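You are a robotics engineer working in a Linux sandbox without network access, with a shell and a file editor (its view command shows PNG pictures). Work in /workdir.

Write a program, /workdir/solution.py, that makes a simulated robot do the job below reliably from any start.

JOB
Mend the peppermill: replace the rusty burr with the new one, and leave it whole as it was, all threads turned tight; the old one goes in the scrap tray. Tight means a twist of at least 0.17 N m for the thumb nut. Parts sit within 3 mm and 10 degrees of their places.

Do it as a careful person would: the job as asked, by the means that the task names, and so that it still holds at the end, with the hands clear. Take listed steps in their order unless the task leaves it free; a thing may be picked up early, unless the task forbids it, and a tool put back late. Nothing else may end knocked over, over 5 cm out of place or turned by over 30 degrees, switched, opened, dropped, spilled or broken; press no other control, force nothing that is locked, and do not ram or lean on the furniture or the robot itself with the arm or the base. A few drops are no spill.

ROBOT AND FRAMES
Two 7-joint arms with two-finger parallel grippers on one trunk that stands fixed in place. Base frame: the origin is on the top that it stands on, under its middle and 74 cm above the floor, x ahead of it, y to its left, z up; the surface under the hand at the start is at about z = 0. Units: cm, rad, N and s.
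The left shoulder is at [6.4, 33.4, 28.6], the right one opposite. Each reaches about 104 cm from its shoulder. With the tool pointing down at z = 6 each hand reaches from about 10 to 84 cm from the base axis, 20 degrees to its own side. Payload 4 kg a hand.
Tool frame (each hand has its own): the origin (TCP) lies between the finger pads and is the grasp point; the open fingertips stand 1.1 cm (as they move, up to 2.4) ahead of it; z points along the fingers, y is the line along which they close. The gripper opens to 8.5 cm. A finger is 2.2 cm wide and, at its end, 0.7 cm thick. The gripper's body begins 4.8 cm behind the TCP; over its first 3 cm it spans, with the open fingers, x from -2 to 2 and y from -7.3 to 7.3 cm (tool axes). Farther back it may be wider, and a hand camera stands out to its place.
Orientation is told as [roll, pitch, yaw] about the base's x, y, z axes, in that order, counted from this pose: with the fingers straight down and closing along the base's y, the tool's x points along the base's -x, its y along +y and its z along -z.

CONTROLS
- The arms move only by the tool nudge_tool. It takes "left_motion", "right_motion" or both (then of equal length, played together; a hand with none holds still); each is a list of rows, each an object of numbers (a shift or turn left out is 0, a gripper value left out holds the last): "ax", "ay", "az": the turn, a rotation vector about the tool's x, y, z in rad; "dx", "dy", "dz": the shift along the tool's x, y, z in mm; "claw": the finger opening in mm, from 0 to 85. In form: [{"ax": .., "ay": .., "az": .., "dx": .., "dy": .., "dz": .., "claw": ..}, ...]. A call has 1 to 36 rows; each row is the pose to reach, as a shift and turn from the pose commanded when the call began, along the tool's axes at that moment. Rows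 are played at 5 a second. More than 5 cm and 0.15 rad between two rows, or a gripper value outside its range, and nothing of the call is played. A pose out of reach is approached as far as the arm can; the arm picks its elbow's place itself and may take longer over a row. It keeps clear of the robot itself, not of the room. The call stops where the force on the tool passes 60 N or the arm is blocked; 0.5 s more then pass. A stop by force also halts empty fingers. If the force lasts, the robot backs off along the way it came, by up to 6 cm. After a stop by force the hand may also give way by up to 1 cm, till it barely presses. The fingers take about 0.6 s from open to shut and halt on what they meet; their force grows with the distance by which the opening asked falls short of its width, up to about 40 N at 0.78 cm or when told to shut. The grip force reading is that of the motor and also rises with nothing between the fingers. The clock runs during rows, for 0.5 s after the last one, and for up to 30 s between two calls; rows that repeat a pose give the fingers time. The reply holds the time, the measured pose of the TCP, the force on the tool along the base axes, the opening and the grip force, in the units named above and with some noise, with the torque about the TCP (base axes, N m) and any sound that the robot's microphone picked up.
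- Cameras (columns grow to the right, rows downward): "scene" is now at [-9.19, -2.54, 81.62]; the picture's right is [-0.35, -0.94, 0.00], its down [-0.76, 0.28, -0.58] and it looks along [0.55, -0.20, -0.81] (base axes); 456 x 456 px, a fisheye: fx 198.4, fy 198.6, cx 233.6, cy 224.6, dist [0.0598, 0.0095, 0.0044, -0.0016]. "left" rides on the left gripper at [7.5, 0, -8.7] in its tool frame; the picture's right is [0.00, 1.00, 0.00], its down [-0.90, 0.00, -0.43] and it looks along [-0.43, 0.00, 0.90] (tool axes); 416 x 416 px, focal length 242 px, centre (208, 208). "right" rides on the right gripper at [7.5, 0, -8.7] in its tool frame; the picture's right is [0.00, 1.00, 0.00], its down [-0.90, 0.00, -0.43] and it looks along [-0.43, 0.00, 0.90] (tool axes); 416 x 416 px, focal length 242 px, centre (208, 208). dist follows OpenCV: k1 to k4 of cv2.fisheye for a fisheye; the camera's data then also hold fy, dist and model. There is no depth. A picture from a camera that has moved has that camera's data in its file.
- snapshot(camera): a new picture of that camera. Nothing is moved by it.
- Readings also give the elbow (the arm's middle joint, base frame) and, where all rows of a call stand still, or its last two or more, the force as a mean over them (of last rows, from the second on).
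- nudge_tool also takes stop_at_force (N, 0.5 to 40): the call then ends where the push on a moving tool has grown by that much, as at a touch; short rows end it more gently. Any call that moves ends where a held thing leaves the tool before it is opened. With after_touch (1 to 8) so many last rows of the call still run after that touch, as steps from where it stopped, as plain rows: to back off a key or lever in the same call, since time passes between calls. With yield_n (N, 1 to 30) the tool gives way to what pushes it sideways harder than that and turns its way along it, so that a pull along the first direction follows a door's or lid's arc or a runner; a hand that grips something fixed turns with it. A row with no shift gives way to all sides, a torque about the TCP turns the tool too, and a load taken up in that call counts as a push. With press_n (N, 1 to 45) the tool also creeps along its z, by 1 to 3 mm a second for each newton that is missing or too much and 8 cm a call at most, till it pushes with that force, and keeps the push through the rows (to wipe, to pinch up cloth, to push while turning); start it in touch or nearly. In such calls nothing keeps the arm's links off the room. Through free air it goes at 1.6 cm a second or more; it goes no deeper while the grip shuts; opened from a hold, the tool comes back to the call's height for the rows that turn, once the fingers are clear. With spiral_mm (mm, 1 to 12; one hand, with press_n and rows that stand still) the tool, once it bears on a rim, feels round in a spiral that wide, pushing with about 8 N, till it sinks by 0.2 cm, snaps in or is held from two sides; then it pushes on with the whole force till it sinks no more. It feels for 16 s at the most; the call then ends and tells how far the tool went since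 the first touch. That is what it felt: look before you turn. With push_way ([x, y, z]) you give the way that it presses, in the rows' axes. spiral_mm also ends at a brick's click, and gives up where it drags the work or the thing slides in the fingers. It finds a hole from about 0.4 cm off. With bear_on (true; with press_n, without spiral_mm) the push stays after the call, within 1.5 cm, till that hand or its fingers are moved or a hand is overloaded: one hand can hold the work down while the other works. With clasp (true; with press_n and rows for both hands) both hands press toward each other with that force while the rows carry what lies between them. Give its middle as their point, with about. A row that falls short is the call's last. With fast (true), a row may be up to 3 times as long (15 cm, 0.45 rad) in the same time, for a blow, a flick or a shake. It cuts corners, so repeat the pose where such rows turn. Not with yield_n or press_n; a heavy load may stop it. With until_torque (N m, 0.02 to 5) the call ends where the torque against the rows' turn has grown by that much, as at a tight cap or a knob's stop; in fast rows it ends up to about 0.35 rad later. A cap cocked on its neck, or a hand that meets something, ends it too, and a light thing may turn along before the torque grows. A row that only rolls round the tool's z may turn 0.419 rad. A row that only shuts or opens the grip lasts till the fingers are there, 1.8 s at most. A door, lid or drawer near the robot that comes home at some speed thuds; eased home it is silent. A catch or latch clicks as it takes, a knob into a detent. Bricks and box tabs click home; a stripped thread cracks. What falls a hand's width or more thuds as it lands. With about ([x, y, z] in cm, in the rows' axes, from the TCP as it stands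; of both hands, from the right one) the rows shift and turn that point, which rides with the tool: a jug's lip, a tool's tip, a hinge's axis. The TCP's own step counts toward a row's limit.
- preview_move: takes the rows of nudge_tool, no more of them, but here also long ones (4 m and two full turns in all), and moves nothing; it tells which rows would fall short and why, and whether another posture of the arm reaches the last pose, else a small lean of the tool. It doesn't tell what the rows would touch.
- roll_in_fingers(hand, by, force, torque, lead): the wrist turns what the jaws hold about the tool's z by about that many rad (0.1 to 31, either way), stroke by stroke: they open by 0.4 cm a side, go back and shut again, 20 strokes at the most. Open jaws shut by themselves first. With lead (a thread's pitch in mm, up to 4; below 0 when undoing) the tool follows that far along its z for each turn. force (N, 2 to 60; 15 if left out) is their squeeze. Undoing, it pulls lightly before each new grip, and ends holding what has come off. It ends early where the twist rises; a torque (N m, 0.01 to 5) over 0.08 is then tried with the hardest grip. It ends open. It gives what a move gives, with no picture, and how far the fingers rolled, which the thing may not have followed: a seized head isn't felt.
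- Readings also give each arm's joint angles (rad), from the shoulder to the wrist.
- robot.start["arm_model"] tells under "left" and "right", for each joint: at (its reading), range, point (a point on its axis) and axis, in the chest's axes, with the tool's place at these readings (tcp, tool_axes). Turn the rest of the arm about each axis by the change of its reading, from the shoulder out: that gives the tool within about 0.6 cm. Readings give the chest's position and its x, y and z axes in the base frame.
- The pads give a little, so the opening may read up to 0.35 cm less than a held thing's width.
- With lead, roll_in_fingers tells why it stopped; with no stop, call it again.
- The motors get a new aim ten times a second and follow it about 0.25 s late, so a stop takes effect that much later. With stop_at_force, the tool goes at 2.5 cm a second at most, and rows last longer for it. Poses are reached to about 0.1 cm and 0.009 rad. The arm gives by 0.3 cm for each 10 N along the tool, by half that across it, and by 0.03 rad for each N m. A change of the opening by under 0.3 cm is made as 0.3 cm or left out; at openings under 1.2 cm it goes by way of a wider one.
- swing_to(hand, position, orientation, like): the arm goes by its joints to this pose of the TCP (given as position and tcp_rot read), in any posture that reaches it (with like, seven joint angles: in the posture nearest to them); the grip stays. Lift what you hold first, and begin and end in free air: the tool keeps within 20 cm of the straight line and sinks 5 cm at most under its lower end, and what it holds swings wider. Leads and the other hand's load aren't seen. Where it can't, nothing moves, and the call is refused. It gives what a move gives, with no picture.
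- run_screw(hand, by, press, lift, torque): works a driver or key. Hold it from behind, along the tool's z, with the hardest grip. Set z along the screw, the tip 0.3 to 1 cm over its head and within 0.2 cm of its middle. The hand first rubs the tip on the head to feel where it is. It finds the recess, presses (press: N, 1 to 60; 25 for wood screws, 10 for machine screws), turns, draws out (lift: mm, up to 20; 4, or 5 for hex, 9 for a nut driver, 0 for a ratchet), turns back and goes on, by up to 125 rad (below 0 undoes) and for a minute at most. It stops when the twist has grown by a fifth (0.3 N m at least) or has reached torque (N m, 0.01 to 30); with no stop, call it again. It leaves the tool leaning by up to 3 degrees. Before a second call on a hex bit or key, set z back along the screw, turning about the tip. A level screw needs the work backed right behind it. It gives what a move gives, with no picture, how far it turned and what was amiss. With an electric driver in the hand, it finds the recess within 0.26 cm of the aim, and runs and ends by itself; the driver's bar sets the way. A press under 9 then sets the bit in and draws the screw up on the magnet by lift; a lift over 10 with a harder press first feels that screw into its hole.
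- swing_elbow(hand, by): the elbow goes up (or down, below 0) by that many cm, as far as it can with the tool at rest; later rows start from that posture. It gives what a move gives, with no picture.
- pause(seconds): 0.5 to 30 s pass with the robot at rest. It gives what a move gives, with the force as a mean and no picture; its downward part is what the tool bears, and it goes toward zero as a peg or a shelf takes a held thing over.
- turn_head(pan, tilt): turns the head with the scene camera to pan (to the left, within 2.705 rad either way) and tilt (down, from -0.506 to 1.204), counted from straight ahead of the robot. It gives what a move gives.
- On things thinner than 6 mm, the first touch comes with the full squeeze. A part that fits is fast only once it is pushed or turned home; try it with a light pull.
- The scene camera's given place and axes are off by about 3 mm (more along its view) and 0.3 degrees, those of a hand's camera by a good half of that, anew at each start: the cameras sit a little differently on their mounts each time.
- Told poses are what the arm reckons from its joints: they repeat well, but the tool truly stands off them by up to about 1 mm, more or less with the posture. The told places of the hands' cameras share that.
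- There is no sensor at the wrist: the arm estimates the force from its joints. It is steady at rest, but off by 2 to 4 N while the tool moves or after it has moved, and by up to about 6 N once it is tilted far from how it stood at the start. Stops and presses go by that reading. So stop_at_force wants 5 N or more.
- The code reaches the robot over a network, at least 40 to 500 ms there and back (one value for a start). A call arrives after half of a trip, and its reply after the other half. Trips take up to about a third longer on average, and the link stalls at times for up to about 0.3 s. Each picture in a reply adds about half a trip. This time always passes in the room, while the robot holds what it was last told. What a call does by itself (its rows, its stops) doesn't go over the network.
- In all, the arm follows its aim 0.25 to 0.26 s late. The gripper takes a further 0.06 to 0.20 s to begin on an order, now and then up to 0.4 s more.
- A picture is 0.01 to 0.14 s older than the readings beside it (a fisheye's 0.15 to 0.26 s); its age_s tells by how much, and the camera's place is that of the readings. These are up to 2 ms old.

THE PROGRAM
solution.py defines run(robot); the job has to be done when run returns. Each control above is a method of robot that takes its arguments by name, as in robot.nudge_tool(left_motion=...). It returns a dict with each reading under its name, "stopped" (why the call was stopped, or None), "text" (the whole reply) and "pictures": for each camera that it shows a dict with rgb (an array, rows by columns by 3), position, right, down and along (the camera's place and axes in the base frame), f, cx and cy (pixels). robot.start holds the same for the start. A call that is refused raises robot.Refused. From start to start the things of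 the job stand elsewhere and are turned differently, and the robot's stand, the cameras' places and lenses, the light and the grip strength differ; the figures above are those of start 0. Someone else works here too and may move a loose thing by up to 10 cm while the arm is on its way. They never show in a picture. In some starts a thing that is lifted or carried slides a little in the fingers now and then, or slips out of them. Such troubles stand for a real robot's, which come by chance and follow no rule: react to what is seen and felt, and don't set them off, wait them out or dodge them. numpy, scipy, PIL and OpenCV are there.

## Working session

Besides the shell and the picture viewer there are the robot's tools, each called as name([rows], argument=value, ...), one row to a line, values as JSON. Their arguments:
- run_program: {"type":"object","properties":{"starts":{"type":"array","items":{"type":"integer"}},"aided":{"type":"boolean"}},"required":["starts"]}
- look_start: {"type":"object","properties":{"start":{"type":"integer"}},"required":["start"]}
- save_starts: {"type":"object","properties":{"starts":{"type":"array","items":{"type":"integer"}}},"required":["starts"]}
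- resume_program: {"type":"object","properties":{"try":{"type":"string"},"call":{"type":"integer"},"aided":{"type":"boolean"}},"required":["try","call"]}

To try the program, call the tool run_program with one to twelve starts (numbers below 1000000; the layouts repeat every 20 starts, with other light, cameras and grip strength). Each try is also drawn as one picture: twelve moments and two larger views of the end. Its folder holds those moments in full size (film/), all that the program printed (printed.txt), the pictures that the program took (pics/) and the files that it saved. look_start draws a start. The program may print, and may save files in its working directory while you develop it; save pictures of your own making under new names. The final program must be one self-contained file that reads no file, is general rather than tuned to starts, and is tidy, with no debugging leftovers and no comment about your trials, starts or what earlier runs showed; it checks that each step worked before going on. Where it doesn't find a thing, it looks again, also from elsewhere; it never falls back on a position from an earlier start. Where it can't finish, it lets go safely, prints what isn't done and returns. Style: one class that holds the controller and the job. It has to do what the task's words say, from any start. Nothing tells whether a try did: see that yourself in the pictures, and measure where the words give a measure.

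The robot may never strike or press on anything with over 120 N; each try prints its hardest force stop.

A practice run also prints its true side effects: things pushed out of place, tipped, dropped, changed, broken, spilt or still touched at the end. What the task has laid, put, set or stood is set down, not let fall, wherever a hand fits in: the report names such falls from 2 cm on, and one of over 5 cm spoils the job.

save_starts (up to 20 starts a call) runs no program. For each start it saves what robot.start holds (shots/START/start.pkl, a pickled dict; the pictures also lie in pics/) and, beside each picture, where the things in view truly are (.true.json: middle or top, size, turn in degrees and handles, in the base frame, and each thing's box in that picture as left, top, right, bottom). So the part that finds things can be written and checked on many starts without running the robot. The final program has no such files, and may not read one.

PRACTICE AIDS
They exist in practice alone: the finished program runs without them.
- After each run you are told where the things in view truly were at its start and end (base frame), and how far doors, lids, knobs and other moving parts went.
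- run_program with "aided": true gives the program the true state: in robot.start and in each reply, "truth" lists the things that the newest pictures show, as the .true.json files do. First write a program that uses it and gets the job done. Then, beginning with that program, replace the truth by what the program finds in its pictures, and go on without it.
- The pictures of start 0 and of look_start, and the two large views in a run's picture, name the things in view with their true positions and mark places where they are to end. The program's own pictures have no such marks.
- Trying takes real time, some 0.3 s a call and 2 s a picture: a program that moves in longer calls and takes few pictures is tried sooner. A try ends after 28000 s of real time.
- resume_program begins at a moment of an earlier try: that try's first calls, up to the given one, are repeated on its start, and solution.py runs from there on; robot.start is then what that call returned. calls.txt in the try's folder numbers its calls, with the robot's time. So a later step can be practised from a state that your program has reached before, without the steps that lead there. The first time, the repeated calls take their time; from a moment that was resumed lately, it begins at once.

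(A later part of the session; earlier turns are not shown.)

```bash
cd /workdir && wc -l *.py && cat core.py
```

```text
    24 c1.py
   698 core.py
   145 dev.py
     7 ed.py
    13 ex1.py
    15 k0.py
    23 k1.py
    37 kin.py
    68 lib.py
    92 lk.py
    13 mont.py
    22 o2.py
    46 off.py
    29 ov.py
    29 sim.py
   856 solution.py
    12 vis.py
  2129 total
"""Mend the peppermill: take it apart, swap its burr and build it up again."""
import itertools
import math

import cv2
import numpy as np
from scipy import ndimage
from scipy.spatial.transform import Rotation

# Lengths are in cm. A tool pose is (x, y, z, yaw, tilt); a thing's pose is (x, y, z, yaw) of its underside.
SIDE = {'left': 1, 'right': -1}
SHOULDER = np.array([6.0, 33.0, 28.6])
TOOL_LENGTH = 31.0
UPPER_ARM, FOREARM = 42.1, 31.4
WRIST_RANGE = (26.0, 72.8)
WIDE = 8.5

# seat: the underside's height on the mill; grip: the TCP's height over the underside; back: how far the TCP stands
# short of the part's axis; claw: the opening to come down with; width: the opening that holds it.
BURR = dict(seat=8.7, grip=2.65, back=0.55, tilt=0.55, claw=4.1, width=3.25, radius=1.7, height=2.7)
PARTS = {
    'nut': dict(seat=19.7, grip=2.5, back=0, tilt=0, claw=4.2, width=2.45, radius=1.3, height=2.2),
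    'crank': dict(seat=18.5, grip=2.5, back=0, tilt=0, claw=3.6, width=1.9, radius=1.4, height=3.7),
    'cover': dict(seat=15.4, grip=2.25, back=0, tilt=0, claw=7.4, width=5.55, radius=2.8, height=3.0),
    'barrel': dict(seat=8.0, grip=8.4, back=0, tilt=0, claw=7.4, width=5.3, radius=2.7, height=8.0),
    'old burr': BURR,
    'new burr': BURR,
}
SHAFT_TOP = 20.6
KNOB_REACH = 7.5

# The robot's own stand, as upright cylinders (x, y, radius, bottom, top).
STAND = ([(0, 0, 4.8, 0, 9), (5, 0, 3, 8, 12.5), (0, 0, 3, 8, 12.5), (-5, 0, 3, 8, 12.5), (-9, 0, 3, 8, 12.5),
          (6, 33, 5.5, 0, 35), (6, -33, 5.5, 0, 35)]
         + [(-2 - 0.21 * (z - 6), 0, 2.7, z, z + 8) for z in range(10, 66, 8)])

# The map of the table top, and the height given to whatever unknown thing stands on it.
CELL = 0.4
CORNER = np.array([-26.0, -72.0])
CELLS = (330, 360)
OBSTACLE_HEIGHT = 27.5


class MillMender:
    def __init__(self, robot):
        self.robot = robot
        self.state = robot.start
        self.aim, self.yaw, self.claw = {}, {}, {}
        for hand, side in SIDE.items():
            self.claw[hand] = self.state[hand + '_gripper_width']
            spot = np.array([*self.state[hand + '_position'], 0, 0])
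            self.yaw[hand] = self.bearing(hand, spot) + math.pi - side * self.state[hand + '_joint angles'][6]
            self.resync(hand)
        self.things = {}
        self.held = None
        self.views = []
        self.ground = np.dstack([CORNER + CELL * np.stack(np.indices(CELLS), -1), np.zeros(CELLS)])
        self.tally = {key: np.zeros(CELLS, np.float32) for key in ('pale', 'wood', 'grain', 'grain squared')}
        self.maps = None
        self.charted = []
        self.hand = None
        self.nut_fast = True
        self.home_yaw = {}

    # ---------------------------------------------------------------- poses

    @staticmethod
    def axes(poses):
        """The tool's axes, as columns, for one pose or many."""
        poses = np.asarray(poses, float)
        c, s, ct, st = np.cos(poses[..., 3]), np.sin(poses[..., 3]), np.cos(poses[..., 4]), np.sin(poses[..., 4])
        return np.stack([np.stack([-ct * c, -s, st * c], -1), np.stack([-ct * s, c, st * s], -1),
                         np.stack([-st, 0 * c, -ct], -1)], -2)

    def wrist(self, hand, poses):
        """From the shoulder to the wrist."""
        poses = np.asarray(poses, float)
        return poses[..., :3] - TOOL_LENGTH * self.axes(poses)[..., 2] - SHOULDER * [1, SIDE[hand], 1]

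    def bearing(self, hand, poses):
        arm = self.wrist(hand, poses)
        return np.arctan2(arm[..., 1], arm[..., 0])

    def unwind(self, hand, pose):
        """The same pose, its yaw counted so that the last joint stays within its travel."""
        pose = np.array(pose, float)
        bearing = self.bearing(hand, pose)
        pose[3] = bearing + (pose[3] - bearing) % math.tau
        return pose

    def measured(self, hand):
        turn = Rotation.from_euler('xyz', self.state[hand + '_tcp_rot']).as_matrix()
        return np.array(self.state[hand + '_position'], float), turn * [-1, 1, -1]

    def resync(self, hand):
        self.aim[hand] = self.measured(hand)
        self.yaw[hand] = self.pose(hand)[3]

    def pose(self, hand):
        place, frame = self.aim[hand]
        yaw = self.yaw[hand] + math.remainder(math.atan2(-frame[0, 1], frame[1, 1]) - self.yaw[hand], math.tau)
        return np.array([*place, yaw, math.atan2(-frame[2, 0], -frame[2, 2])])

    @staticmethod
    def raised(pose, by):
        return np.asarray(pose, float) + [0, 0, by, 0, 0]

    # ---------------------------------------------------------------- moving

    def call(self, control, **arguments):
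        self.state = getattr(self.robot, control)(**arguments)
        return self.state

    def rows(self, hand, poses, claw=None):
        place, frame = self.aim[hand]
        shifts = 10 * (poses[:, :3] - place) @ frame
        turns = Rotation.from_matrix(frame.T @ self.axes(poses)).as_rotvec()
        rows = [dict(zip(('dx', 'dy', 'dz', 'ax', 'ay', 'az'), map(float, (*shift, *turn))))
                for shift, turn in zip(shifts, turns)]
        return rows if claw is None else [dict(row, claw=10 * claw) for row in rows]

    def move(self, hand, goal, step=4.0, claw=None, **options):
        """Goes straight to a pose; tells whether it got there without a stop."""
        start, goal = self.pose(hand), np.asarray(goal, float)
        length = np.linalg.norm(goal[:3] - start[:3])
        turn = math.hypot(*(goal[3:] - start[3:]))
        count = max(1, math.ceil(max(length / step, turn / 0.13)))
        poses = np.linspace(start, goal, count + 1)[1:]
        if claw is not None:
            self.claw[hand] = claw
        for chunk in np.array_split(poses, math.ceil(count / (22 if turn > 2.8 else 36))):
            reply = self.call('nudge_tool', **{hand + '_motion': self.rows(hand, chunk, claw)}, **options)
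            place, frame = self.measured(hand)
            end = chunk[-1]
            on_line = "on the row's line" in (reply['stopped'] or '')
            if on_line:
                share = (place - start[:3]) @ (goal[:3] - start[:3]) / max(length, 1e-6) ** 2
                end = start + share * (goal - start)
            self.aim[hand], self.yaw[hand] = (end[:3], self.axes(end)), end[3]
            astray = (np.linalg.norm(place - end[:3]) > 0.5
                      or Rotation.from_matrix(frame.T @ self.axes(end)).magnitude() > 0.05)
            if astray or reply['stopped'] and not on_line:
                self.resync(hand)
            if astray or reply['stopped']:
                return False
        return True

    def set_claw(self, hand, opening):
        self.claw[hand] = opening
        self.call('nudge_tool', **{hand + '_motion': [{'claw': 10 * opening}]})
        return self.state[hand + '_gripper_width']

    def in_reach(self, hand, way):
        """Asks the robot whether the arm can follow these poses from where it is."""
        way = np.array([self.pose(hand), *way])
        legs = [np.linspace(a, b, 2 + int(abs(b[3] - a[3]) / 1.5))[1:]
                for a, b in zip(way, way[1:]) if not np.allclose(a, b)]
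        if not legs:
            return True
        try:
            reply = self.robot.preview_move(**{hand + '_motion': self.rows(hand, np.vstack(legs))})
        except self.robot.Refused:
            return False
        self.why = reply['text']
        return 'fall short' not in reply['text']

    # ---------------------------------------------------------------- planning

    def solids(self, name):
        """A known thing as upright cylinders (x, y, radius, bottom, top)."""
        x, y, z, yaw = self.things[name]
        if name == 'mill':
            return [(x, y, 8.0, 0, 1.8), (x, y, 3.0, 0, 8.7), (x, y, 0.5, 0, SHAFT_TOP)]
        if name == 'tray':
            return [(x, y, 6.8, 0, 2.2)]
        if name == 'crank':
            return [(x + r * math.cos(yaw), y + r * math.sin(yaw), 1.4, z, z + top)
                    for r, top in ((0, 1.2), (2.5, 1.2), (5, 1.2), (KNOB_REACH, 3.7))]
        return [(x, y, PARTS[name]['radius'], z, z + PARTS[name]['height'])]

    def table_maps(self):
        """For each cell, the distance to the nearest unknown thing, and to the edge of the bare table top.

        The top is where the wood's grain falls on itself from all sides; the floor beyond it shifts.
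        """
        if self.maps is None:
            pale, wood, grain = (self.tally[key] for key in ('pale', 'wood', 'grain'))
            agreement = (cv2.GaussianBlur(grain ** 2 - self.tally['grain squared'], (0, 0), 4)
                         / np.maximum(cv2.GaussianBlur(wood * (wood - 1), (0, 0), 4), 0.3))
            bare = (agreement > 0.15 + 0.5 / np.maximum(wood, 1)) & (wood >= 2)
            solid = ~bare & (pale >= 2) & (pale > wood)
            own = STAND + [solid for name in self.things for solid in self.solids(name)]
            for x, y, radius, _, _ in own:
                solid &= np.hypot(self.ground[..., 0] - x, self.ground[..., 1] - y) > radius + 1
            disc = cv2.getStructuringElement(cv2.MORPH_ELLIPSE, (13, 13))
            solid = cv2.morphologyEx(solid.astype(np.uint8), cv2.MORPH_CLOSE, disc)
            solid = cv2.morphologyEx(solid, cv2.MORPH_OPEN, disc, iterations=1)
            bare = cv2.morphologyEx(bare.astype(np.uint8), cv2.MORPH_OPEN, disc)
            bare = cv2.morphologyEx(bare, cv2.MORPH_CLOSE, disc) & (1 - solid)
            self.maps = [CELL * np.minimum(cv2.distanceTransform(mask, cv2.DIST_L2, 5), 99) for mask in (1 - solid, bare)]
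        return self.maps

    def on_map(self, index, points):
        cells = np.moveaxis((np.asarray(points)[..., :2] - CORNER) / CELL, -1, 0)
        return ndimage.map_coordinates(self.table_maps()[index], cells, order=1, mode='nearest')

    def hand_spheres(self, claw, load):
        """The hand and what it holds, as spheres (x, y, z, radius) in the tool's frame."""
        spheres = [(0, 0, z, 4.2) for z in (-9, -12.5, -16, -20, -24, -28, -32)] + [(8.2, 0, -9.7, 2.8)]
        for side in (1, -1):
            spheres += [(0, side * (claw / 2 + 0.2), 1.0, 1.2), (0, side * (claw / 2 + 1.0), -1.5, 1.6),
                        (0, side * (claw / 2 + 1.3), -4.3, 1.9), (0, side * 4.8, -7, 2.3),
                        (5.6, side * 2.2, -15, 3.2)]
        if load:
            part = PARTS[load['name']]
            spheres += [(0, 0, depth, part['radius']) for depth in
                        np.arange(part['grip'] - 0.6 * part['radius'], -1, -2.0)]
            if load['name'] == 'crank':
                spheres += [(-r * math.cos(load['turn']), 0, 1.3, 1.3) for r in (2.5, 5, KNOB_REACH)]
        return np.array(spheres)

    def clearance(self, poses, claw, load=None, ignore=()):
        """How far the hand stays from everything, for each pose."""
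        poses = np.asarray(poses, float)
        spheres = self.hand_spheres(claw, load)
        points = poses[..., None, :3] + np.einsum('...ij,sj->...si', self.axes(poses), spheres[:, :3])
        gap = np.hypot(self.on_map(0, points), np.maximum(points[..., 2] - OBSTACLE_HEIGHT, 0))
        skip = {*ignore, load and load['name']}
        solids = STAND + [solid for name in self.things if name not in skip for solid in self.solids(name)]
        for x, y, radius, bottom, top in solids:
            out = np.hypot(points[..., 0] - x, points[..., 1] - y) - radius
            over = np.maximum(points[..., 2] - top, bottom - points[..., 2])
            gap = np.minimum(gap, np.hypot(np.maximum(out, 0), np.maximum(over, 0)))
        return (gap - spheres[:, 3]).min(-1)

    def overreach(self, hand, poses):
        span = np.linalg.norm(self.wrist(hand, poses), axis=-1)
        return np.maximum(0, np.maximum(WRIST_RANGE[0] - span, span - WRIST_RANGE[1]))

    def strain(self, hand, poses):
        """0 for an easy pose, more near the end of the wrist's turn or beyond the arm's range."""
        twist = np.abs(np.asarray(poses)[..., 3] - self.bearing(hand, poses) - math.pi)
        return 8 * np.maximum(twist - 2.3, 0) + 20 * self.overreach(hand, poses)

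    def ways(self, hand, start, goals, claw, load=None):
        """Clear ways (up, across, down) from a pose to any of the goals (pose, cost), the cheapest first."""
        levels = (8, 14, 20, 27, 33, 39)
        ways, costs, owners = [], [], []
        for index, (goal, cost) in enumerate(goals):
            across = goal[:2] - start[:2]
            aside = np.array([-across[1], across[0]]) / max(np.linalg.norm(across), 1e-6)
            for rise, fall, swerve in itertools.product(
                    [start[2]] + [z for z in levels if z > start[2] + 2],
                    [goal[2]] + [z for z in levels if z > goal[2] + 2], (0, 12, -12, 24, -24)):
                up, over = self.raised(start, rise - start[2]), self.raised(goal, fall - goal[2])
                for share, height in ((0.5, (rise + fall) / 2), (0.5, max(rise, fall)), (0, rise), (1, fall)):
                    middle = up + share * (over - up)
                    middle[:3] = [*((up + over)[:2] / 2 + swerve * aside), height]
                    ways.append([start, up, middle, over, goal])
                    costs.append(cost)
                    owners.append(index)
        if not ways:
            return
        ways = np.array(ways)
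        legs = np.diff(ways, axis=1)
        effort = np.maximum(np.linalg.norm(legs[..., :3], axis=-1) / 20, np.abs(legs[..., 3]) / 0.9)
        costs = np.array(costs) + (effort + 0.4 * (effort > 0)).sum(1) + self.strain(hand, ways[:, 1:4]).sum(1) / 3
        beyond = self.overreach(hand, ways).max(1) > self.overreach(hand, start)
        order = [i for i in np.argsort(costs) if not beyond[i]]
        for margin in (3.0, 1.2):
            for first in range(0, len(order), 60):
                batch = order[first:first + 60]
                track = ways[batch, :-1, None] + legs[batch, :, None] * np.linspace(0, 1, 12)[:, None]
                track = track.reshape(len(batch), -1, 5)
                gaps = self.clearance(track, claw, load)
                need = np.minimum(margin, np.minimum(gaps[:, 0], gaps[:, -1]) - 0.15)
                for i in itertools.compress(batch, gaps.min(1) > need):
                    yield owners[i], ways[i, 1:]

    def find_way(self, hand, goals, claw, load=None, lead=()):
        """A way that is clear and in reach. Goals are (poses to run through, cost); lead is a way that comes first."""
        start = lead[-1] if len(lead) else self.pose(hand)
        goals = sorted(goals, key=lambda goal: goal[1] + abs(goal[0][0][3] - start[3]) / 0.9)
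        refusals = 0
        for first in range(0, min(len(goals), 16), 4):
            group = goals[first:first + 4]
            tries = [0] * len(group)
< truncated lines 307-411 >
...e(hand)) < math.pi \
                else (math.tau - 0.6, math.pi)
            for (x, y), twist in zip(((50, 30), (32, 24)), twists):
                spot = np.array([x, side * y, 38, 0, 0], float)
                spot[3] = self.bearing(hand, spot) + twist
                if self.go_to(hand, [spot]):
                    self.look(hand)

    # ---------------------------------------------------------------- where to grip and where to put

    def tool_pose(self, hand, where, yaw, tilt, offset):
        """The pose that has a part, held at this offset in the tool's frame, at a place."""
        pose = np.array([0, 0, 0, yaw, tilt], float)
        pose[:3] = where[:3] - self.axes(pose) @ offset
        return self.unwind(hand, pose)

    def grip_pose(self, hand, name, where, yaw):
        part = PARTS[name]
        offset = self.axes([0, 0, 0, 0, part['tilt']]).T @ [part['back'], 0, -part['grip']]
        return self.tool_pose(hand, where, yaw, part['tilt'], offset)

    def on_mill(self, name):
        return self.things[name][2] > 5 and np.linalg.norm(self.things[name][:2] - self.things['mill'][:2]) < 2

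    def goal(self, hand, poses, claw, load, ignore=(), cost=0.0):
        """A goal of the planner, if the hand has room at each of its poses: as a list of one, else empty."""
        track = np.linspace(poses[0], poses[-1], 6)
        if self.overreach(hand, track).max() > 0:
            return []
        gap = self.clearance(track, claw, load, ignore).min()
        return [(poses, cost + self.strain(hand, track).max() + 2.5 * max(0, 3.5 - gap))] if gap > 0.8 else []

    def grip_goals(self, hand, name):
        part, where = PARTS[name], self.things[name]
        mounted = self.on_mill(name)
        ignore = [name] + [n for n in self.things if mounted and (n == 'mill' or n in PARTS and self.on_mill(n))]
        goals = []
        for turn in np.arange(0, math.tau, math.pi if name == 'crank' else math.pi / 8):
            grip = self.grip_pose(hand, name, where, where[3] - turn)
            top = max(where[2] + part['height'], SHAFT_TOP if mounted else 0)
            hover = self.raised(grip, top + (5.5 if part['tilt'] else 6.5) - grip[2])
            cost = 0.0
            if name == 'nut' and self.nut_fast:
                cost = 3 * abs(grip[3] - self.bearing(hand, grip) - math.pi)
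            goals += self.goal(hand, [hover, grip], part['claw'], None, ignore, cost)
        return goals

    def put_goals(self, hand, load, target):
        """The ways to put a held part on the mill, in the tray or on a free spot of the table."""
        name = load['name']
        part, goals = PARTS[name], []
        yaws = np.arange(0, math.tau, math.pi / 8)
        if target == 'mill':
            seat = np.array([*self.things['mill'][:2], part['seat']])
            ignore = ['mill'] + [n for n in PARTS if n in self.things and self.on_mill(n)]
            home = self.home_yaw.get(name, 0.0) + self.things['mill'][3] - load['turn']
            for turn in [0] if name == 'crank' else yaws:
                pose = self.tool_pose(hand, seat, home + turn, part['tilt'], load['offset'])
                cost = 20.0 * (turn > 0 and name in ('barrel', 'cover'))
                if name == 'nut':
                    cost = 3 * abs(pose[3] - self.bearing(hand, pose) - math.pi)
                hover = self.raised(pose, SHAFT_TOP + 2.5 - part['seat'])
                goals += self.goal(hand, [hover, pose], part['claw'], load, ignore, cost)
        elif target == 'tray':
            tray = self.things['tray']
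            for yaw, short in itertools.product(yaws, (0, 1.5)):
                where = [tray[0] - short * math.cos(yaw), tray[1] - short * math.sin(yaw), 0.4]
                pose = self.tool_pose(hand, where, yaw, part['tilt'], load['offset'])
                goals += self.goal(hand, [self.raised(pose, 5), pose], part['claw'], load, ['tray'], 2 * short)
        else:
            for spot, cost in self.free_spots(hand, name):
                options = []
                for yaw in yaws[::2]:
                    knob = spot + KNOB_REACH * np.array([math.cos(yaw + load['turn']), math.sin(yaw + load['turn'])])
                    if name != 'crank' or self.room_at(knob) > 3.5:
                        pose = self.tool_pose(hand, [*spot, 0], yaw, part['tilt'], load['offset'])
                        options += self.goal(hand, [self.raised(pose, 4), pose], part['claw'] + 0.6, load, [], cost)
                goals += sorted(options, key=lambda goal: goal[1] + abs(goal[0][0][3] - self.yaw[hand]) / 0.9)[:2]
        return goals

    def room_at(self, points, skip=None):
        """How much bare table lies round points."""
        room = self.on_map(1, np.atleast_2d(points))
        known = [solid for name in self.things if name != skip and not (self.held and name == self.held['name'])
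                 for solid in self.solids(name)]
        for x, y, radius, bottom, _ in STAND + known:
            if bottom < 10:
                room = np.minimum(room, np.linalg.norm(np.atleast_2d(points) - [x, y], axis=-1) - radius)
        return room

    def free_spots(self, hand, name):
        """Spots on the bare table, near the mill and out of the way of the burr and the tray, with their costs."""
        points = self.ground[::3, ::3, :2].reshape(-1, 2)
        room = self.room_at(points, name) - PARTS[name]['radius']
        from_mill = np.linalg.norm(points - self.things['mill'][:2], axis=1)
        from_shoulder = np.linalg.norm(points - SHOULDER[:2] * [1, SIDE[hand]], axis=1)
        cost = from_mill / 8 + 1.2 * np.maximum(5.5 - room, 0) + 0.4 * np.maximum(9 - self.on_map(0, points), 0)
        cost += 0.4 * np.maximum(np.abs(from_shoulder - 50) - 14, 0)
        for other in ('new burr', 'tray'):
            keep_off = 21 if name == 'barrel' else 14
            cost += 0.5 * np.maximum(keep_off - np.linalg.norm(points - self.things[other][:2], axis=1), 0)
        cost[(room < 2.2) | (from_shoulder < 27) | (from_shoulder > 70)] = np.inf
        spots = []
        while len(spots) < 10 and np.isfinite(cost.min()):
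            best = cost.argmin()
            spots.append((points[best], cost[best]))
            cost[np.linalg.norm(points - points[best], axis=1) < 4.5] = np.inf
        return spots

    def load_of(self, name, pose):
        """How a part lies in a hand that grips it at a pose."""
        where = self.things[name]
        return dict(name=name, offset=self.axes(pose).T @ (where[:3] - pose[:3]), turn=where[3] - pose[3])

    def lifted(self, name, grip):
        return self.raised(grip, SHAFT_TOP + 2.5 - self.things[name][2] if self.on_mill(name) else 4)

    def plan_fetch(self, name, target):
        """Chooses a hand and a grip that serve both for taking a part and for putting it down."""
        for hand in sorted(SIDE, key=lambda h: h != self.hand):
            goals = self.grip_goals(hand, name)
            if goals and hand != self.hand:
                self.park(self.hand)
                self.hand = hand
            for _ in range(3):
                found = self.find_way(hand, goals, WIDE)
                if not found:
                    break
                way, (_, grip) = found
                load = self.load_of(name, grip)
                lead = [*way, grip, self.lifted(name, grip)]
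                if self.find_way(hand, self.put_goals(hand, load, target), PARTS[name]['width'], load, lead):
                    return way, grip
                goals = [goal for goal in goals if goal[0][1] is not grip]
        return None

    # ---------------------------------------------------------------- taking and putting

    def feel_down(self, to, force=6.0, step=0.45):
        """Sinks gently till the hand touches something or its TCP is at this height; gives the height reached."""
        pose = self.pose(self.hand)
        self.move(self.hand, self.raised(pose, to - pose[2]), step=step, stop_at_force=force)
        return self.state[self.hand + '_position'][2]

    def rise(self, by, step=3.0, **options):
        return self.move(self.hand, self.raised(self.pose(self.hand), by), step=step, **options)

    def holding(self):
        """Whether the fingers still have the part; forgets it if not."""
        if self.held and abs(self.state[self.hand + '_gripper_width'] - PARTS[self.held['name']]['width']) > 0.6:
            self.log('LOST', self.held['name'])
            self.held = None
        return self.held is not None

    def take(self, name, target):
        """Grips a part where it is and lifts it; tells whether it is in the hand."""
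        part = PARTS[name]
        plan = self.plan_fetch(name, target)
        if not plan:
            raise RuntimeError(f'neither hand finds a way to move the {name}')
        hand, (way, grip) = self.hand, plan
        if self.claw[hand] < WIDE - 0.1:
            self.set_claw(hand, WIDE)
        if not self.follow(hand, way):
            return False
        self.lift_elbow(hand)
        expected = self.things[name].copy()
        if not self.spot(name) or np.linalg.norm((self.things[name] - expected)[:3]) > 1.2:
            return False
        swing = math.remainder(self.things[name][3] - expected[3], math.tau) if name == 'crank' else 0
        if abs(swing) > 0.3:
            return False
        grip = self.grip_pose(hand, name, self.things[name], grip[3] + swing)
        above = self.things[name][2] + part['height'] + 3.2
        if part['tilt'] and self.on_mill(name):
            above = SHAFT_TOP + 3.5
        self.move(hand, self.raised(grip, above - grip[2]), step=1.5, claw=part['claw'])
        if part['tilt']:
            self.feel_down(grip[2] + 0.4, force=9)
            floor = self.feel_down(grip[2] - 0.6, force=5, step=0.12)
            arrived = abs(floor + 0.2 - grip[2]) < 0.45
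            self.rise(floor + 0.2 - self.pose(hand)[2])
        else:
            arrived = self.feel_down(grip[2], force=9) < grip[2] + 0.25
        if arrived and name == 'nut' and self.nut_fast:
            self.unscrew()
        elif arrived:
            self.set_claw(hand, 0)
        if arrived:
            place = self.measured(hand)[0]
            self.held = self.load_of(name, np.array([*place, *self.pose(hand)[3:]]))
            self.held['offset'][1] = 0
            if name == 'nut':
                self.held['offset'][2] = part['grip']
            self.gripped(name)
        if not self.holding():
            self.set_claw(hand, part['claw'] + 0.8)
            self.rise(above + 3 - self.pose(hand)[2])
            return False
        self.move(hand, self.lifted(name, self.pose(hand)), step=1.0)
        self.lifted_hook(name)
        return self.holding()

    def bring(self, target):
        """Carries the held part to hang over its target; gives the pose to put it down at, or None."""
        for _ in range(4):
            goals = self.put_goals(self.hand, self.held, target)
            found = self.find_way(self.hand, goals, self.state[self.hand + '_gripper_width'], self.held)
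            if not found:
                return None
            way, (_, pose) = found
            arrived = self.follow(self.hand, way)
            if not self.holding():
                return None
            self.lift_elbow(self.hand)
            if arrived and self.target_in_place(target):
                return pose
        return None

    def release(self):
        """Lets go of the part where it stands, and backs off upward."""
        name, hand = self.held['name'], self.hand
        place, frame = self.measured(hand)
        self.things[name] = np.array([*(place + frame @ self.held['offset']), self.pose(hand)[3] + self.held['turn']])
        self.held = None
        part = PARTS[name]
        self.set_claw(hand, part['claw'])
        top = max(self.things[name][2] + part['height'], SHAFT_TOP if self.on_mill(name) else 0)
        self.rise(top + 3.5 - place[2], step=1.5)
        self.rise(3, claw=WIDE)

    def set_down(self, target):
        name = self.held['name']
        pose = self.bring(target)
        if pose is None:
            return False
        self.rise(pose[2] + 2.0 - self.pose(self.hand)[2])
        self.feel_down(pose[2] - 1.0, step=0.3)
        if not self.holding():
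            return False
        self.release()
        return self.spot(name)

    def mount(self):
        """Threads the held part onto the shaft and lets it go on its seat."""
        name, hand = self.held['name'], self.hand
        if self.bring('mill') is None:
            return False
        seat = np.array([*self.things['mill'][:2], PARTS[name]['seat']])
        pose = self.tool_pose(hand, seat, *self.pose(hand)[3:], self.held['offset'])
        rest = pose[2] + (0.6 if name == 'nut' else 0)
        self.move(hand, self.raised(pose, SHAFT_TOP + 1.0 - seat[2]), step=1.0)
        height = self.feel_down(rest - 0.6, force=5)
        for _ in range(3):
            if height < rest + 0.3 or not self.holding():
                break
            way = self.aim[hand][1].T @ [0, 0, -1]
            self.call('nudge_tool', **{hand + '_motion': [{}] * 2}, press_n=6, spiral_mm=4, push_way=way.tolist())
            self.resync(hand)
            height = self.feel_down(rest - 0.6, force=5)
        self.log('MOUNT', name, round(height - rest, 2))
        if not self.holding():
            return False
        if name == 'nut':
            self.tighten()
        self.release()
        return self.spot(name) and abs(self.things[name][2] - seat[2]) < 0.25

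    def unscrew(self):
        for _ in range(8):
            reply = self.call('roll_in_fingers', hand=self.hand, by=-25.0, force=25.0, lead=-1.0)
            self.resync(self.hand)
            if 'come off' in (reply['stopped'] or ''):
                self.nut_fast = False
                return
        raise RuntimeError('the thumb nut does not come off')

    def tighten(self):
        for _ in range(6):
            reply = self.call('roll_in_fingers', hand=self.hand, by=25.0, force=20.0, lead=1.0, torque=0.25)
            self.resync(self.hand)
            if reply['stopped']:
                return

    def transfer(self, name, target):
        self.log('TRANSFER', name, target)
        for _ in range(6):
            if self.take(name, target) and (self.mount() if target == 'mill' else self.set_down(target)):
                return
            if self.held:
                raise RuntimeError(f'no way to bring the {name} to the {target}')
            self.search(name)
        raise RuntimeError(f'the {name} did not get to the {target}')

    def mend(self):
        self.survey()
        self.find_mill()
        self.find_loose()
        for name in ('nut', 'crank', 'cover', 'barrel'):
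            self.transfer(name, 'table')
        self.transfer('old burr', 'tray')
        for name in ('new burr', 'barrel', 'cover', 'crank', 'nut'):
            self.transfer(name, 'mill')
        self.park(self.hand)

    def log(self, *words):
        pass
```

```bash
cd /workdir && cat dev.py ex1.py off.py ed.py; ls runs
```

```text
import json, time
TRUE = {'nut': 'thumb nut', 'crank': 'mill crank', 'cover': 'domed cover', 'barrel': 'mill barrel', 'old burr': 'rusty burr',
        'new burr': 'new burr', 'mill': 'pepper mill base', 'tray': 'scrap tray'}


class Dev(MillMender):
    def __init__(self, robot):
        self.record = []
        self.file = open('log.txt', 'w')
        self.known = {}
        self.tag = 'start'
        if 'left_position' not in robot.start:
            robot.start = dict(robot.pause(seconds=0.5), pictures={})
        self.note(robot.start)
        super().__init__(robot)

    def note(self, reply):
        T = reply.get('truth') or []
        T = T if isinstance(T, list) else T.get('things', [])
        self.now = T
        for t in T:
            self.known[t['name']] = t

    def log(self, *words):
        print('%6.1f' % self.state['t'], *words, file=self.file, flush=True)

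    def call(self, control, **a):
        rep = super().call(control, **a)
        self.note(rep)
        h = a.get('hand') or ('left' if 'left_motion' in a else 'right')
        if control != 'turn_head':
            extra = [ln for ln in rep['text'].split('\n') if not ln.startswith(('left_', 'right_', 't:', 'chest', 'head pan', 'stopped')) and 'joints allow' not in ln]
            o = {k: v for k, v in a.items() if not k.endswith('motion') and k != 'hand'}
            self.log('  .', control[:5], h[0], o or '', rep[h + '_position'], rep[h + '_tcp_rot'], 'F', rep[h + '_ft_force'], 'w', rep[h + '_gripper_width'],
                     'q', np.round(rep[h + '_joint angles'], 1).tolist(), 'e', np.round(rep[h + '_elbow']).tolist(), (rep['stopped'] or '').replace('stopped in row','').replace('the force on the tool changed by as much as was asked','TOUCH').split('; the comm')[0][:110], *[e[:150] for e in extra], self.inhand())
        return rep

    def look(self, camera):
        rep = self.robot.snapshot(camera=camera)
        self.note(rep)
        return self.digest(camera, rep['pictures'][camera])

    def digest(self, camera, picture):
        h = camera if camera in SIDE else 'right'
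        self.record.append(dict(camera=camera, tag=self.tag, picture=picture, truth=self.now, t=self.state['t'], held=self.held and dict(self.held), hand=self.hand,
                                tcp=self.measured(h), width=self.state[h + '_gripper_width'], things={k: np.array(v) for k, v in self.things.items()}))
        return super().digest(camera, picture)

    def true(self, name):
        t = self.known.get(TRUE[name])
        if name == 'mill' and not t:
            t = self.known.get('mill crank')
            yaw = math.radians(t['yaw'])
            return np.array([t['centre'][0] - 3.72 * math.cos(yaw), t['centre'][1] - 3.72 * math.sin(yaw), 0, yaw])
        if name == 'tray' and not t:
            t = self.known.get('mill scrap')
            return np.array([*t['top'][:2], 0, math.radians(t['yaw'])])
        if not t:
            return None
        yaw = math.radians(t['yaw'])
        p = np.array([*t['centre'][:2], t['foot_top_z'][0], yaw])
        if name == 'crank':
            r = 3.72 + 0.032 * t['tilt']
            p[:2] -= r * np.array([math.cos(yaw), math.sin(yaw)])
            p[2] += 0.14 * t['tilt']
        return p

    def save(self):
        import pickle
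        pickle.dump(self.record, open('rec.pkl', 'wb'))

    def inhand(self):
        if not getattr(self, 'held', None):
            return ''
        t = [t for t in self.now if t['name'] == TRUE[self.held['name']]]
        if not t:
            return '[?]'
        p, R = self.measured(self.hand)
        return '[in hand %s tilt %s]' % (np.round(R.T @ (self.true(self.held['name'])[:3] - p) - self.held['offset'], 2).tolist(), t[0]['tilt'])


class Aided(Dev):
    def find_mill(self):
        self.things['mill'] = mill = self.true('mill')
        for n in ('nut', 'crank', 'cover', 'barrel', 'old burr'):
            self.things[n] = np.array([*mill[:2], PARTS[n]['seat'], mill[3]])
        self.hand = hand = 'left' if mill[1] > 10 else 'right'
        self.park('left' if hand == 'right' else 'right')
        self.tag = 'mill'
        for k in (0, 1, 2, 3):
            p = np.array([*mill[:2], 31.5, 0, 0])
            p[3] = self.bearing(hand, p) + math.pi / 4 * (1 + 2 * k)
            if self.go_to(hand, [p]):
                self.look(hand)

    def find_loose(self):
        for n in ('new burr', 'tray'):
            self.things[n] = self.true(n)

    def spot(self, name):
        self.tag = 'spot ' + name
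        self.look(self.hand)
        before = self.things[name].copy()
        self.things[name] = self.true(name)
        self.things['mill'] = self.true('mill')
        t = self.known[TRUE[name]]
        if self.on_mill(name) and name == 'crank' and abs(self.things[name][2] - 18.5) < 0.4:
            self.things[name][2] = 18.5
        self.log('SPOT', name, np.round(self.things[name], 2), 'was', np.round(before, 2), 'tilt', t['tilt'], 'mill', np.round(self.things['mill'], 2))
        return True

    def search(self, name):
        self.tag = 'search ' + name
        if self.pose(self.hand)[2] < 20:
            self.rise(20 - self.pose(self.hand)[2])
        self.set_claw(self.hand, WIDE)
        self.call('pause', seconds=1)
        self.look('scene')
        self.spot(name)
        if self.known[TRUE[name]]['tilt'] > 20:
            raise RuntimeError('toppled ' + name)

    def gripped(self, name):
        if 'burr' in name or name == 'crank':
            self.tag = 'gripped ' + name
            self.look(self.hand)

    def lifted_hook(self, name):
        pass

    def target_in_place(self, target):
        name = self.held['name']
        self.tag = 'over %s %s' % (target, name)
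        self.look(self.hand)
        self.log('OVER', target, self.inhand())
        p, R = self.measured(self.hand)
        self.held['offset'] = R.T @ (self.true(name)[:3] - p)
        if target != 'table':
            before, self.things[target] = self.things[target], self.true(target)
            if np.linalg.norm((before - self.things[target])[:2]) > 0.5:
                self.log('MOVED', target, before, self.things[target])
                return False
        return True


def run(robot):
    m = Aided(robot)
    t0 = time.time()
    try:
        m.mend()
        print('done')
    except RuntimeError as e:
        print('FAILED', e)
    finally:
        m.save()
        print('real', round(time.time() - t0))
import pickle, numpy as np, cv2, sys, math
from PIL import Image
from core import *
class Stub:
    Refused=Exception
    def __init__(s,start): s.start=start
    def preview_move(s,**k): return {'text':'ok'}
def load(run):
    return pickle.load(open(f'runs/{run}/rec.pkl','rb'))
def make(run=None):
    st=pickle.load(open('shots/0/start.pkl','rb'))
    m=MillMender(Stub(st)); return m
TRUE = {'nut': 'thumb nut', 'crank': 'mill crank', 'cover': 'domed cover', 'barrel': 'mill barrel', 'old burr': 'rusty burr',
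        'new burr': 'new burr', 'mill': 'pepper mill base', 'tray': 'scrap tray'}
def true(recs,name):
    known={}
    for r in recs:
        for t in r['truth']: known[t['name']]=t
    t=known.get(TRUE[name])
    if name=='mill' and not t:
        t=known.get('mill crank'); yaw=math.radians(t['yaw']); return np.array([t['centre'][0]-3.72*math.cos(yaw),t['centre'][1]-3.72*math.sin(yaw),0,yaw])
    if name=='tray' and not t:
        t=known.get('mill scrap'); return np.array([*t['top'][:2],0,math.radians(t['yaw'])])
    if not t: return None
    yaw=math.radians(t['yaw']); p=np.array([*t['centre'][:2],t['foot_top_z'][0],yaw])
    if name=='crank':
        p[:2]-=(3.72+0.032*t['tilt'])*np.array([math.cos(yaw),math.sin(yaw)]); p[2]+=0.14*t['tilt']
    return p
def draw(m):
    D,B=m.table_maps(); im=np.zeros(D.shape+(3,),np.uint8)
    im[B>0]=(70,110,50); im[B>4]=(90,160,70); im[D==0]=(250,220,40)
    for s in STAND+[s for n in m.things for s in m.solids(n)]:
        cv2.circle(im,(int((s[1]-CORNER[1])/CELL),int((s[0]-CORNER[0])/CELL)),int(s[2]/CELL),(255,255,255),1)
    return im[::-1,::-1].copy()
def sheet(T,cols,out='v/a.png'):
    T=list(T)
    while len(T)%cols: T.append(T[0]*0)
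    Image.fromarray(np.vstack([np.hstack(T[i:i+cols]) for i in range(0,len(T),cols)])).save(out)
if __name__=='__main__':
    T=[]
    for run in sys.argv[1:]:
        recs=load(run); m=make()
        for r in recs: m.digest(r['camera'],r['picture'])
        for n in ('mill','tray','new burr'): m.things[n]=true(recs,n)
        T.append(draw(m))
    sheet(T,4)
class Ed:
    def __init__(s,f): s.f=f; s.s=open(f).read()
    def rep(s,a,b):
        assert s.s.count(a)==1,(s.s.count(a),a); s.s=s.s.replace(a,b)
    def cut(s,a,b,new):
        i=s.s.index(a); j=s.s.index(b,i) if b else len(s.s); s.s=s.s[:i]+new+s.s[j:]
    def save(s): open(s.f,'w').write(s.s)
002_start0
003_start0
004_start0
005_start0
006_start0
007_start0
008_start0
009_start0
010_start0
011_start0
012_start0
013_start17
014_start0
015_start0
015_start1
015_start13
015_start17
015_start18
015_start5
015_start7
015_start9
016_start0
016_start1
016_start13
016_start17
016_start18
016_start5
016_start7
016_start9
```

```bash
cd /workdir && sed -n 278,395p core.py
```

```text
                    yield owners[i], ways[i, 1:]

    def find_way(self, hand, goals, claw, load=None, lead=()):
        """A way that is clear and in reach. Goals are (poses to run through, cost); lead is a way that comes first."""
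        start = lead[-1] if len(lead) else self.pose(hand)
        goals = sorted(goals, key=lambda goal: goal[1] + abs(goal[0][0][3] - start[3]) / 0.9)
        refusals = 0
        for first in range(0, min(len(goals), 16), 4):
            group = goals[first:first + 4]
            tries = [0] * len(group)
            for index, way in self.ways(hand, start, [(poses[0], cost) for poses, cost in group], claw, load):
                if tries[index] == 3:
                    continue
                poses = group[index][0]
                if self.in_reach(hand, [*lead, *way, *poses[1:]]):
                    return list(way), poses
                self.log('   refused', np.round(way[-1], 1), self.why[:170])
                tries[index] += 1
                refusals += 1
                if min(tries) == 3:
                    break
        return None

    def follow(self, hand, way):
        """Runs through a way's poses; tells whether it got to the end."""
        way = [self.pose(hand), *way]
        corners = [b for a, b, c in zip(way, way[1:], way[2:]) if not np.allclose(b, (a + c) / 2, atol=0.01)]
        for pose in [*corners, way[-1]]:
            if not np.allclose(pose, self.pose(hand), atol=0.01) and not self.move(hand, pose):
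                return False
        return True

    def lift_elbow(self, hand):
        """Keeps the elbow well up, where the arm is out of everything's way."""
        arm = self.wrist(hand, self.pose(hand))
        span = np.linalg.norm(arm)
        spread = math.acos(np.clip((UPPER_ARM ** 2 + span ** 2 - FOREARM ** 2) / (2 * UPPER_ARM * span), -1, 1))
        sag = SHOULDER[2] + UPPER_ARM * math.sin(math.asin(arm[2] / span) + spread) - self.state[hand + '_elbow'][2]
        if sag > 7:
            self.call('swing_elbow', hand=hand, by=float(sag - 1))

    def go_to(self, hand, poses):
        """Brings the hand to the handiest of these poses; tells whether it got to one."""
        load = self.held if hand == self.hand else None
        claw = self.state[hand + '_gripper_width']
        poses = [self.unwind(hand, pose) for pose in poses]
        found = self.find_way(hand, [goal for pose in poses for goal in self.goal(hand, [pose], claw, load)], claw, load)
        return bool(found) and self.follow(hand, found[0])

    def park(self, hand):
        side = SIDE[hand]
        self.go_to(hand, [(30, side * 48, 40, yaw, 0) for yaw in np.arange(0, math.tau, math.pi / 4)])

    # ---------------------------------------------------------------- pictures

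    @staticmethod
    def project(view, points):
        """Pixels (column, row) and depths of points; points behind the camera land far outside."""
        local = (np.asarray(points, float) - view['position']) @ view['frame']
        depth = local[..., 2]
        flat = local[..., :2] / np.maximum(depth, 1e-3)[..., None]
        if 'dist' in view:
            radius = np.maximum(np.linalg.norm(flat, axis=-1, keepdims=True), 1e-9)
            angle = np.arctan(radius)
            flat = flat / radius * angle * (1 + sum(k * angle ** (2 * i + 2) for i, k in enumerate(view['dist'])))
        pixels = flat * [view['f'], view.get('fy', view['f'])] + [view['cx'] - 0.5, view['cy'] - 0.5]
        return np.where(depth[..., None] > 1, pixels, -1e3), depth

    @staticmethod
    def sample(image, pixels, outside=0.0):
        return ndimage.map_coordinates(image, [pixels[..., 1], pixels[..., 0]], order=1, cval=outside)

    def digest(self, camera, picture):
        """Sorts a picture's colours, and notes where it shows the room to be free."""
        view = dict(picture, camera=camera, frame=np.array([picture[k] for k in ('right', 'down', 'along')]).T)
        log = np.log(cv2.GaussianBlur(picture['rgb'].astype(np.float32), (0, 0), 0.7) + 4)
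        red, yellow, light = log[..., 0] - log[..., 1], log[..., 1] - log[..., 2], log.mean(-1)
        warm, hue = red + yellow, red - 0.7 * yellow
        lit = light > math.log(42)
        woody = lit & (warm > 0.47) & (warm < 1.1) & (np.abs(hue) < 0.09)
        wood = [np.median(x[woody]) for x in (warm, hue, light)] if woody.sum() > 3000 else [0.7, 0.0, 4.7]
        view.update(warm=warm - wood[0], hue=hue - wood[1], light=light - wood[2])
        if camera in SIDE and not self.held and view['position'][2] > 28 and all(
                np.linalg.norm(view['position'] - place) > 6 for place in self.charted):
            self.charted.append(view['position'])
            self.chart(view, lit)
        self.views.append(view)
        return view

    def chart(self, view, lit):
        """Lays a picture on the table's plane and adds it to the map."""
        pixels = self.project(view, self.ground)[0]
        warm, light = (self.sample(view[key], pixels, 9.0) for key in ('warm', 'light'))
        lit = self.sample(lit.astype(np.float32), pixels) > 0.9
        wood = cv2.erode(((np.abs(warm) < 0.27) & (np.abs(light) < 0.7)).astype(np.float32), np.ones((3, 3)))

        def smooth(image, sigma):
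            return cv2.GaussianBlur(image * wood, (0, 0), sigma) / np.maximum(cv2.GaussianBlur(wood, (0, 0), sigma), 1e-3)

        grain = smooth(light, 0.7) - smooth(light, 2.5)
        grain *= wood / np.sqrt(smooth(grain ** 2, 5) + 1e-5)
        for key, image in (('pale', lit & (warm < -0.27)), ('wood', wood), ('grain', grain), ('grain squared', grain ** 2)):
            self.tally[key] += image
        self.maps = None

    def look(self, camera):
        return self.digest(camera, self.robot.snapshot(camera=camera)['pictures'][camera])

    def survey(self):
        """Looks over the whole table with both hands."""
        for camera, picture in self.robot.start['pictures'].items():
            self.digest(camera, picture)
        for hand in sorted(SIDE, key=lambda h: -SIDE[h] * self.pose(h)[1]):
            side = SIDE[hand]
            twists = (0.6, math.pi) if self.pose(hand)[3] - self.bearing(hand, self.pose(hand)) < math.pi \
                else (math.tau - 0.6, math.pi)
            for (x, y), twist in zip(((50, 30), (32, 24)), twists):
                spot = np.array([x, side * y, 38, 0, 0], float)
```

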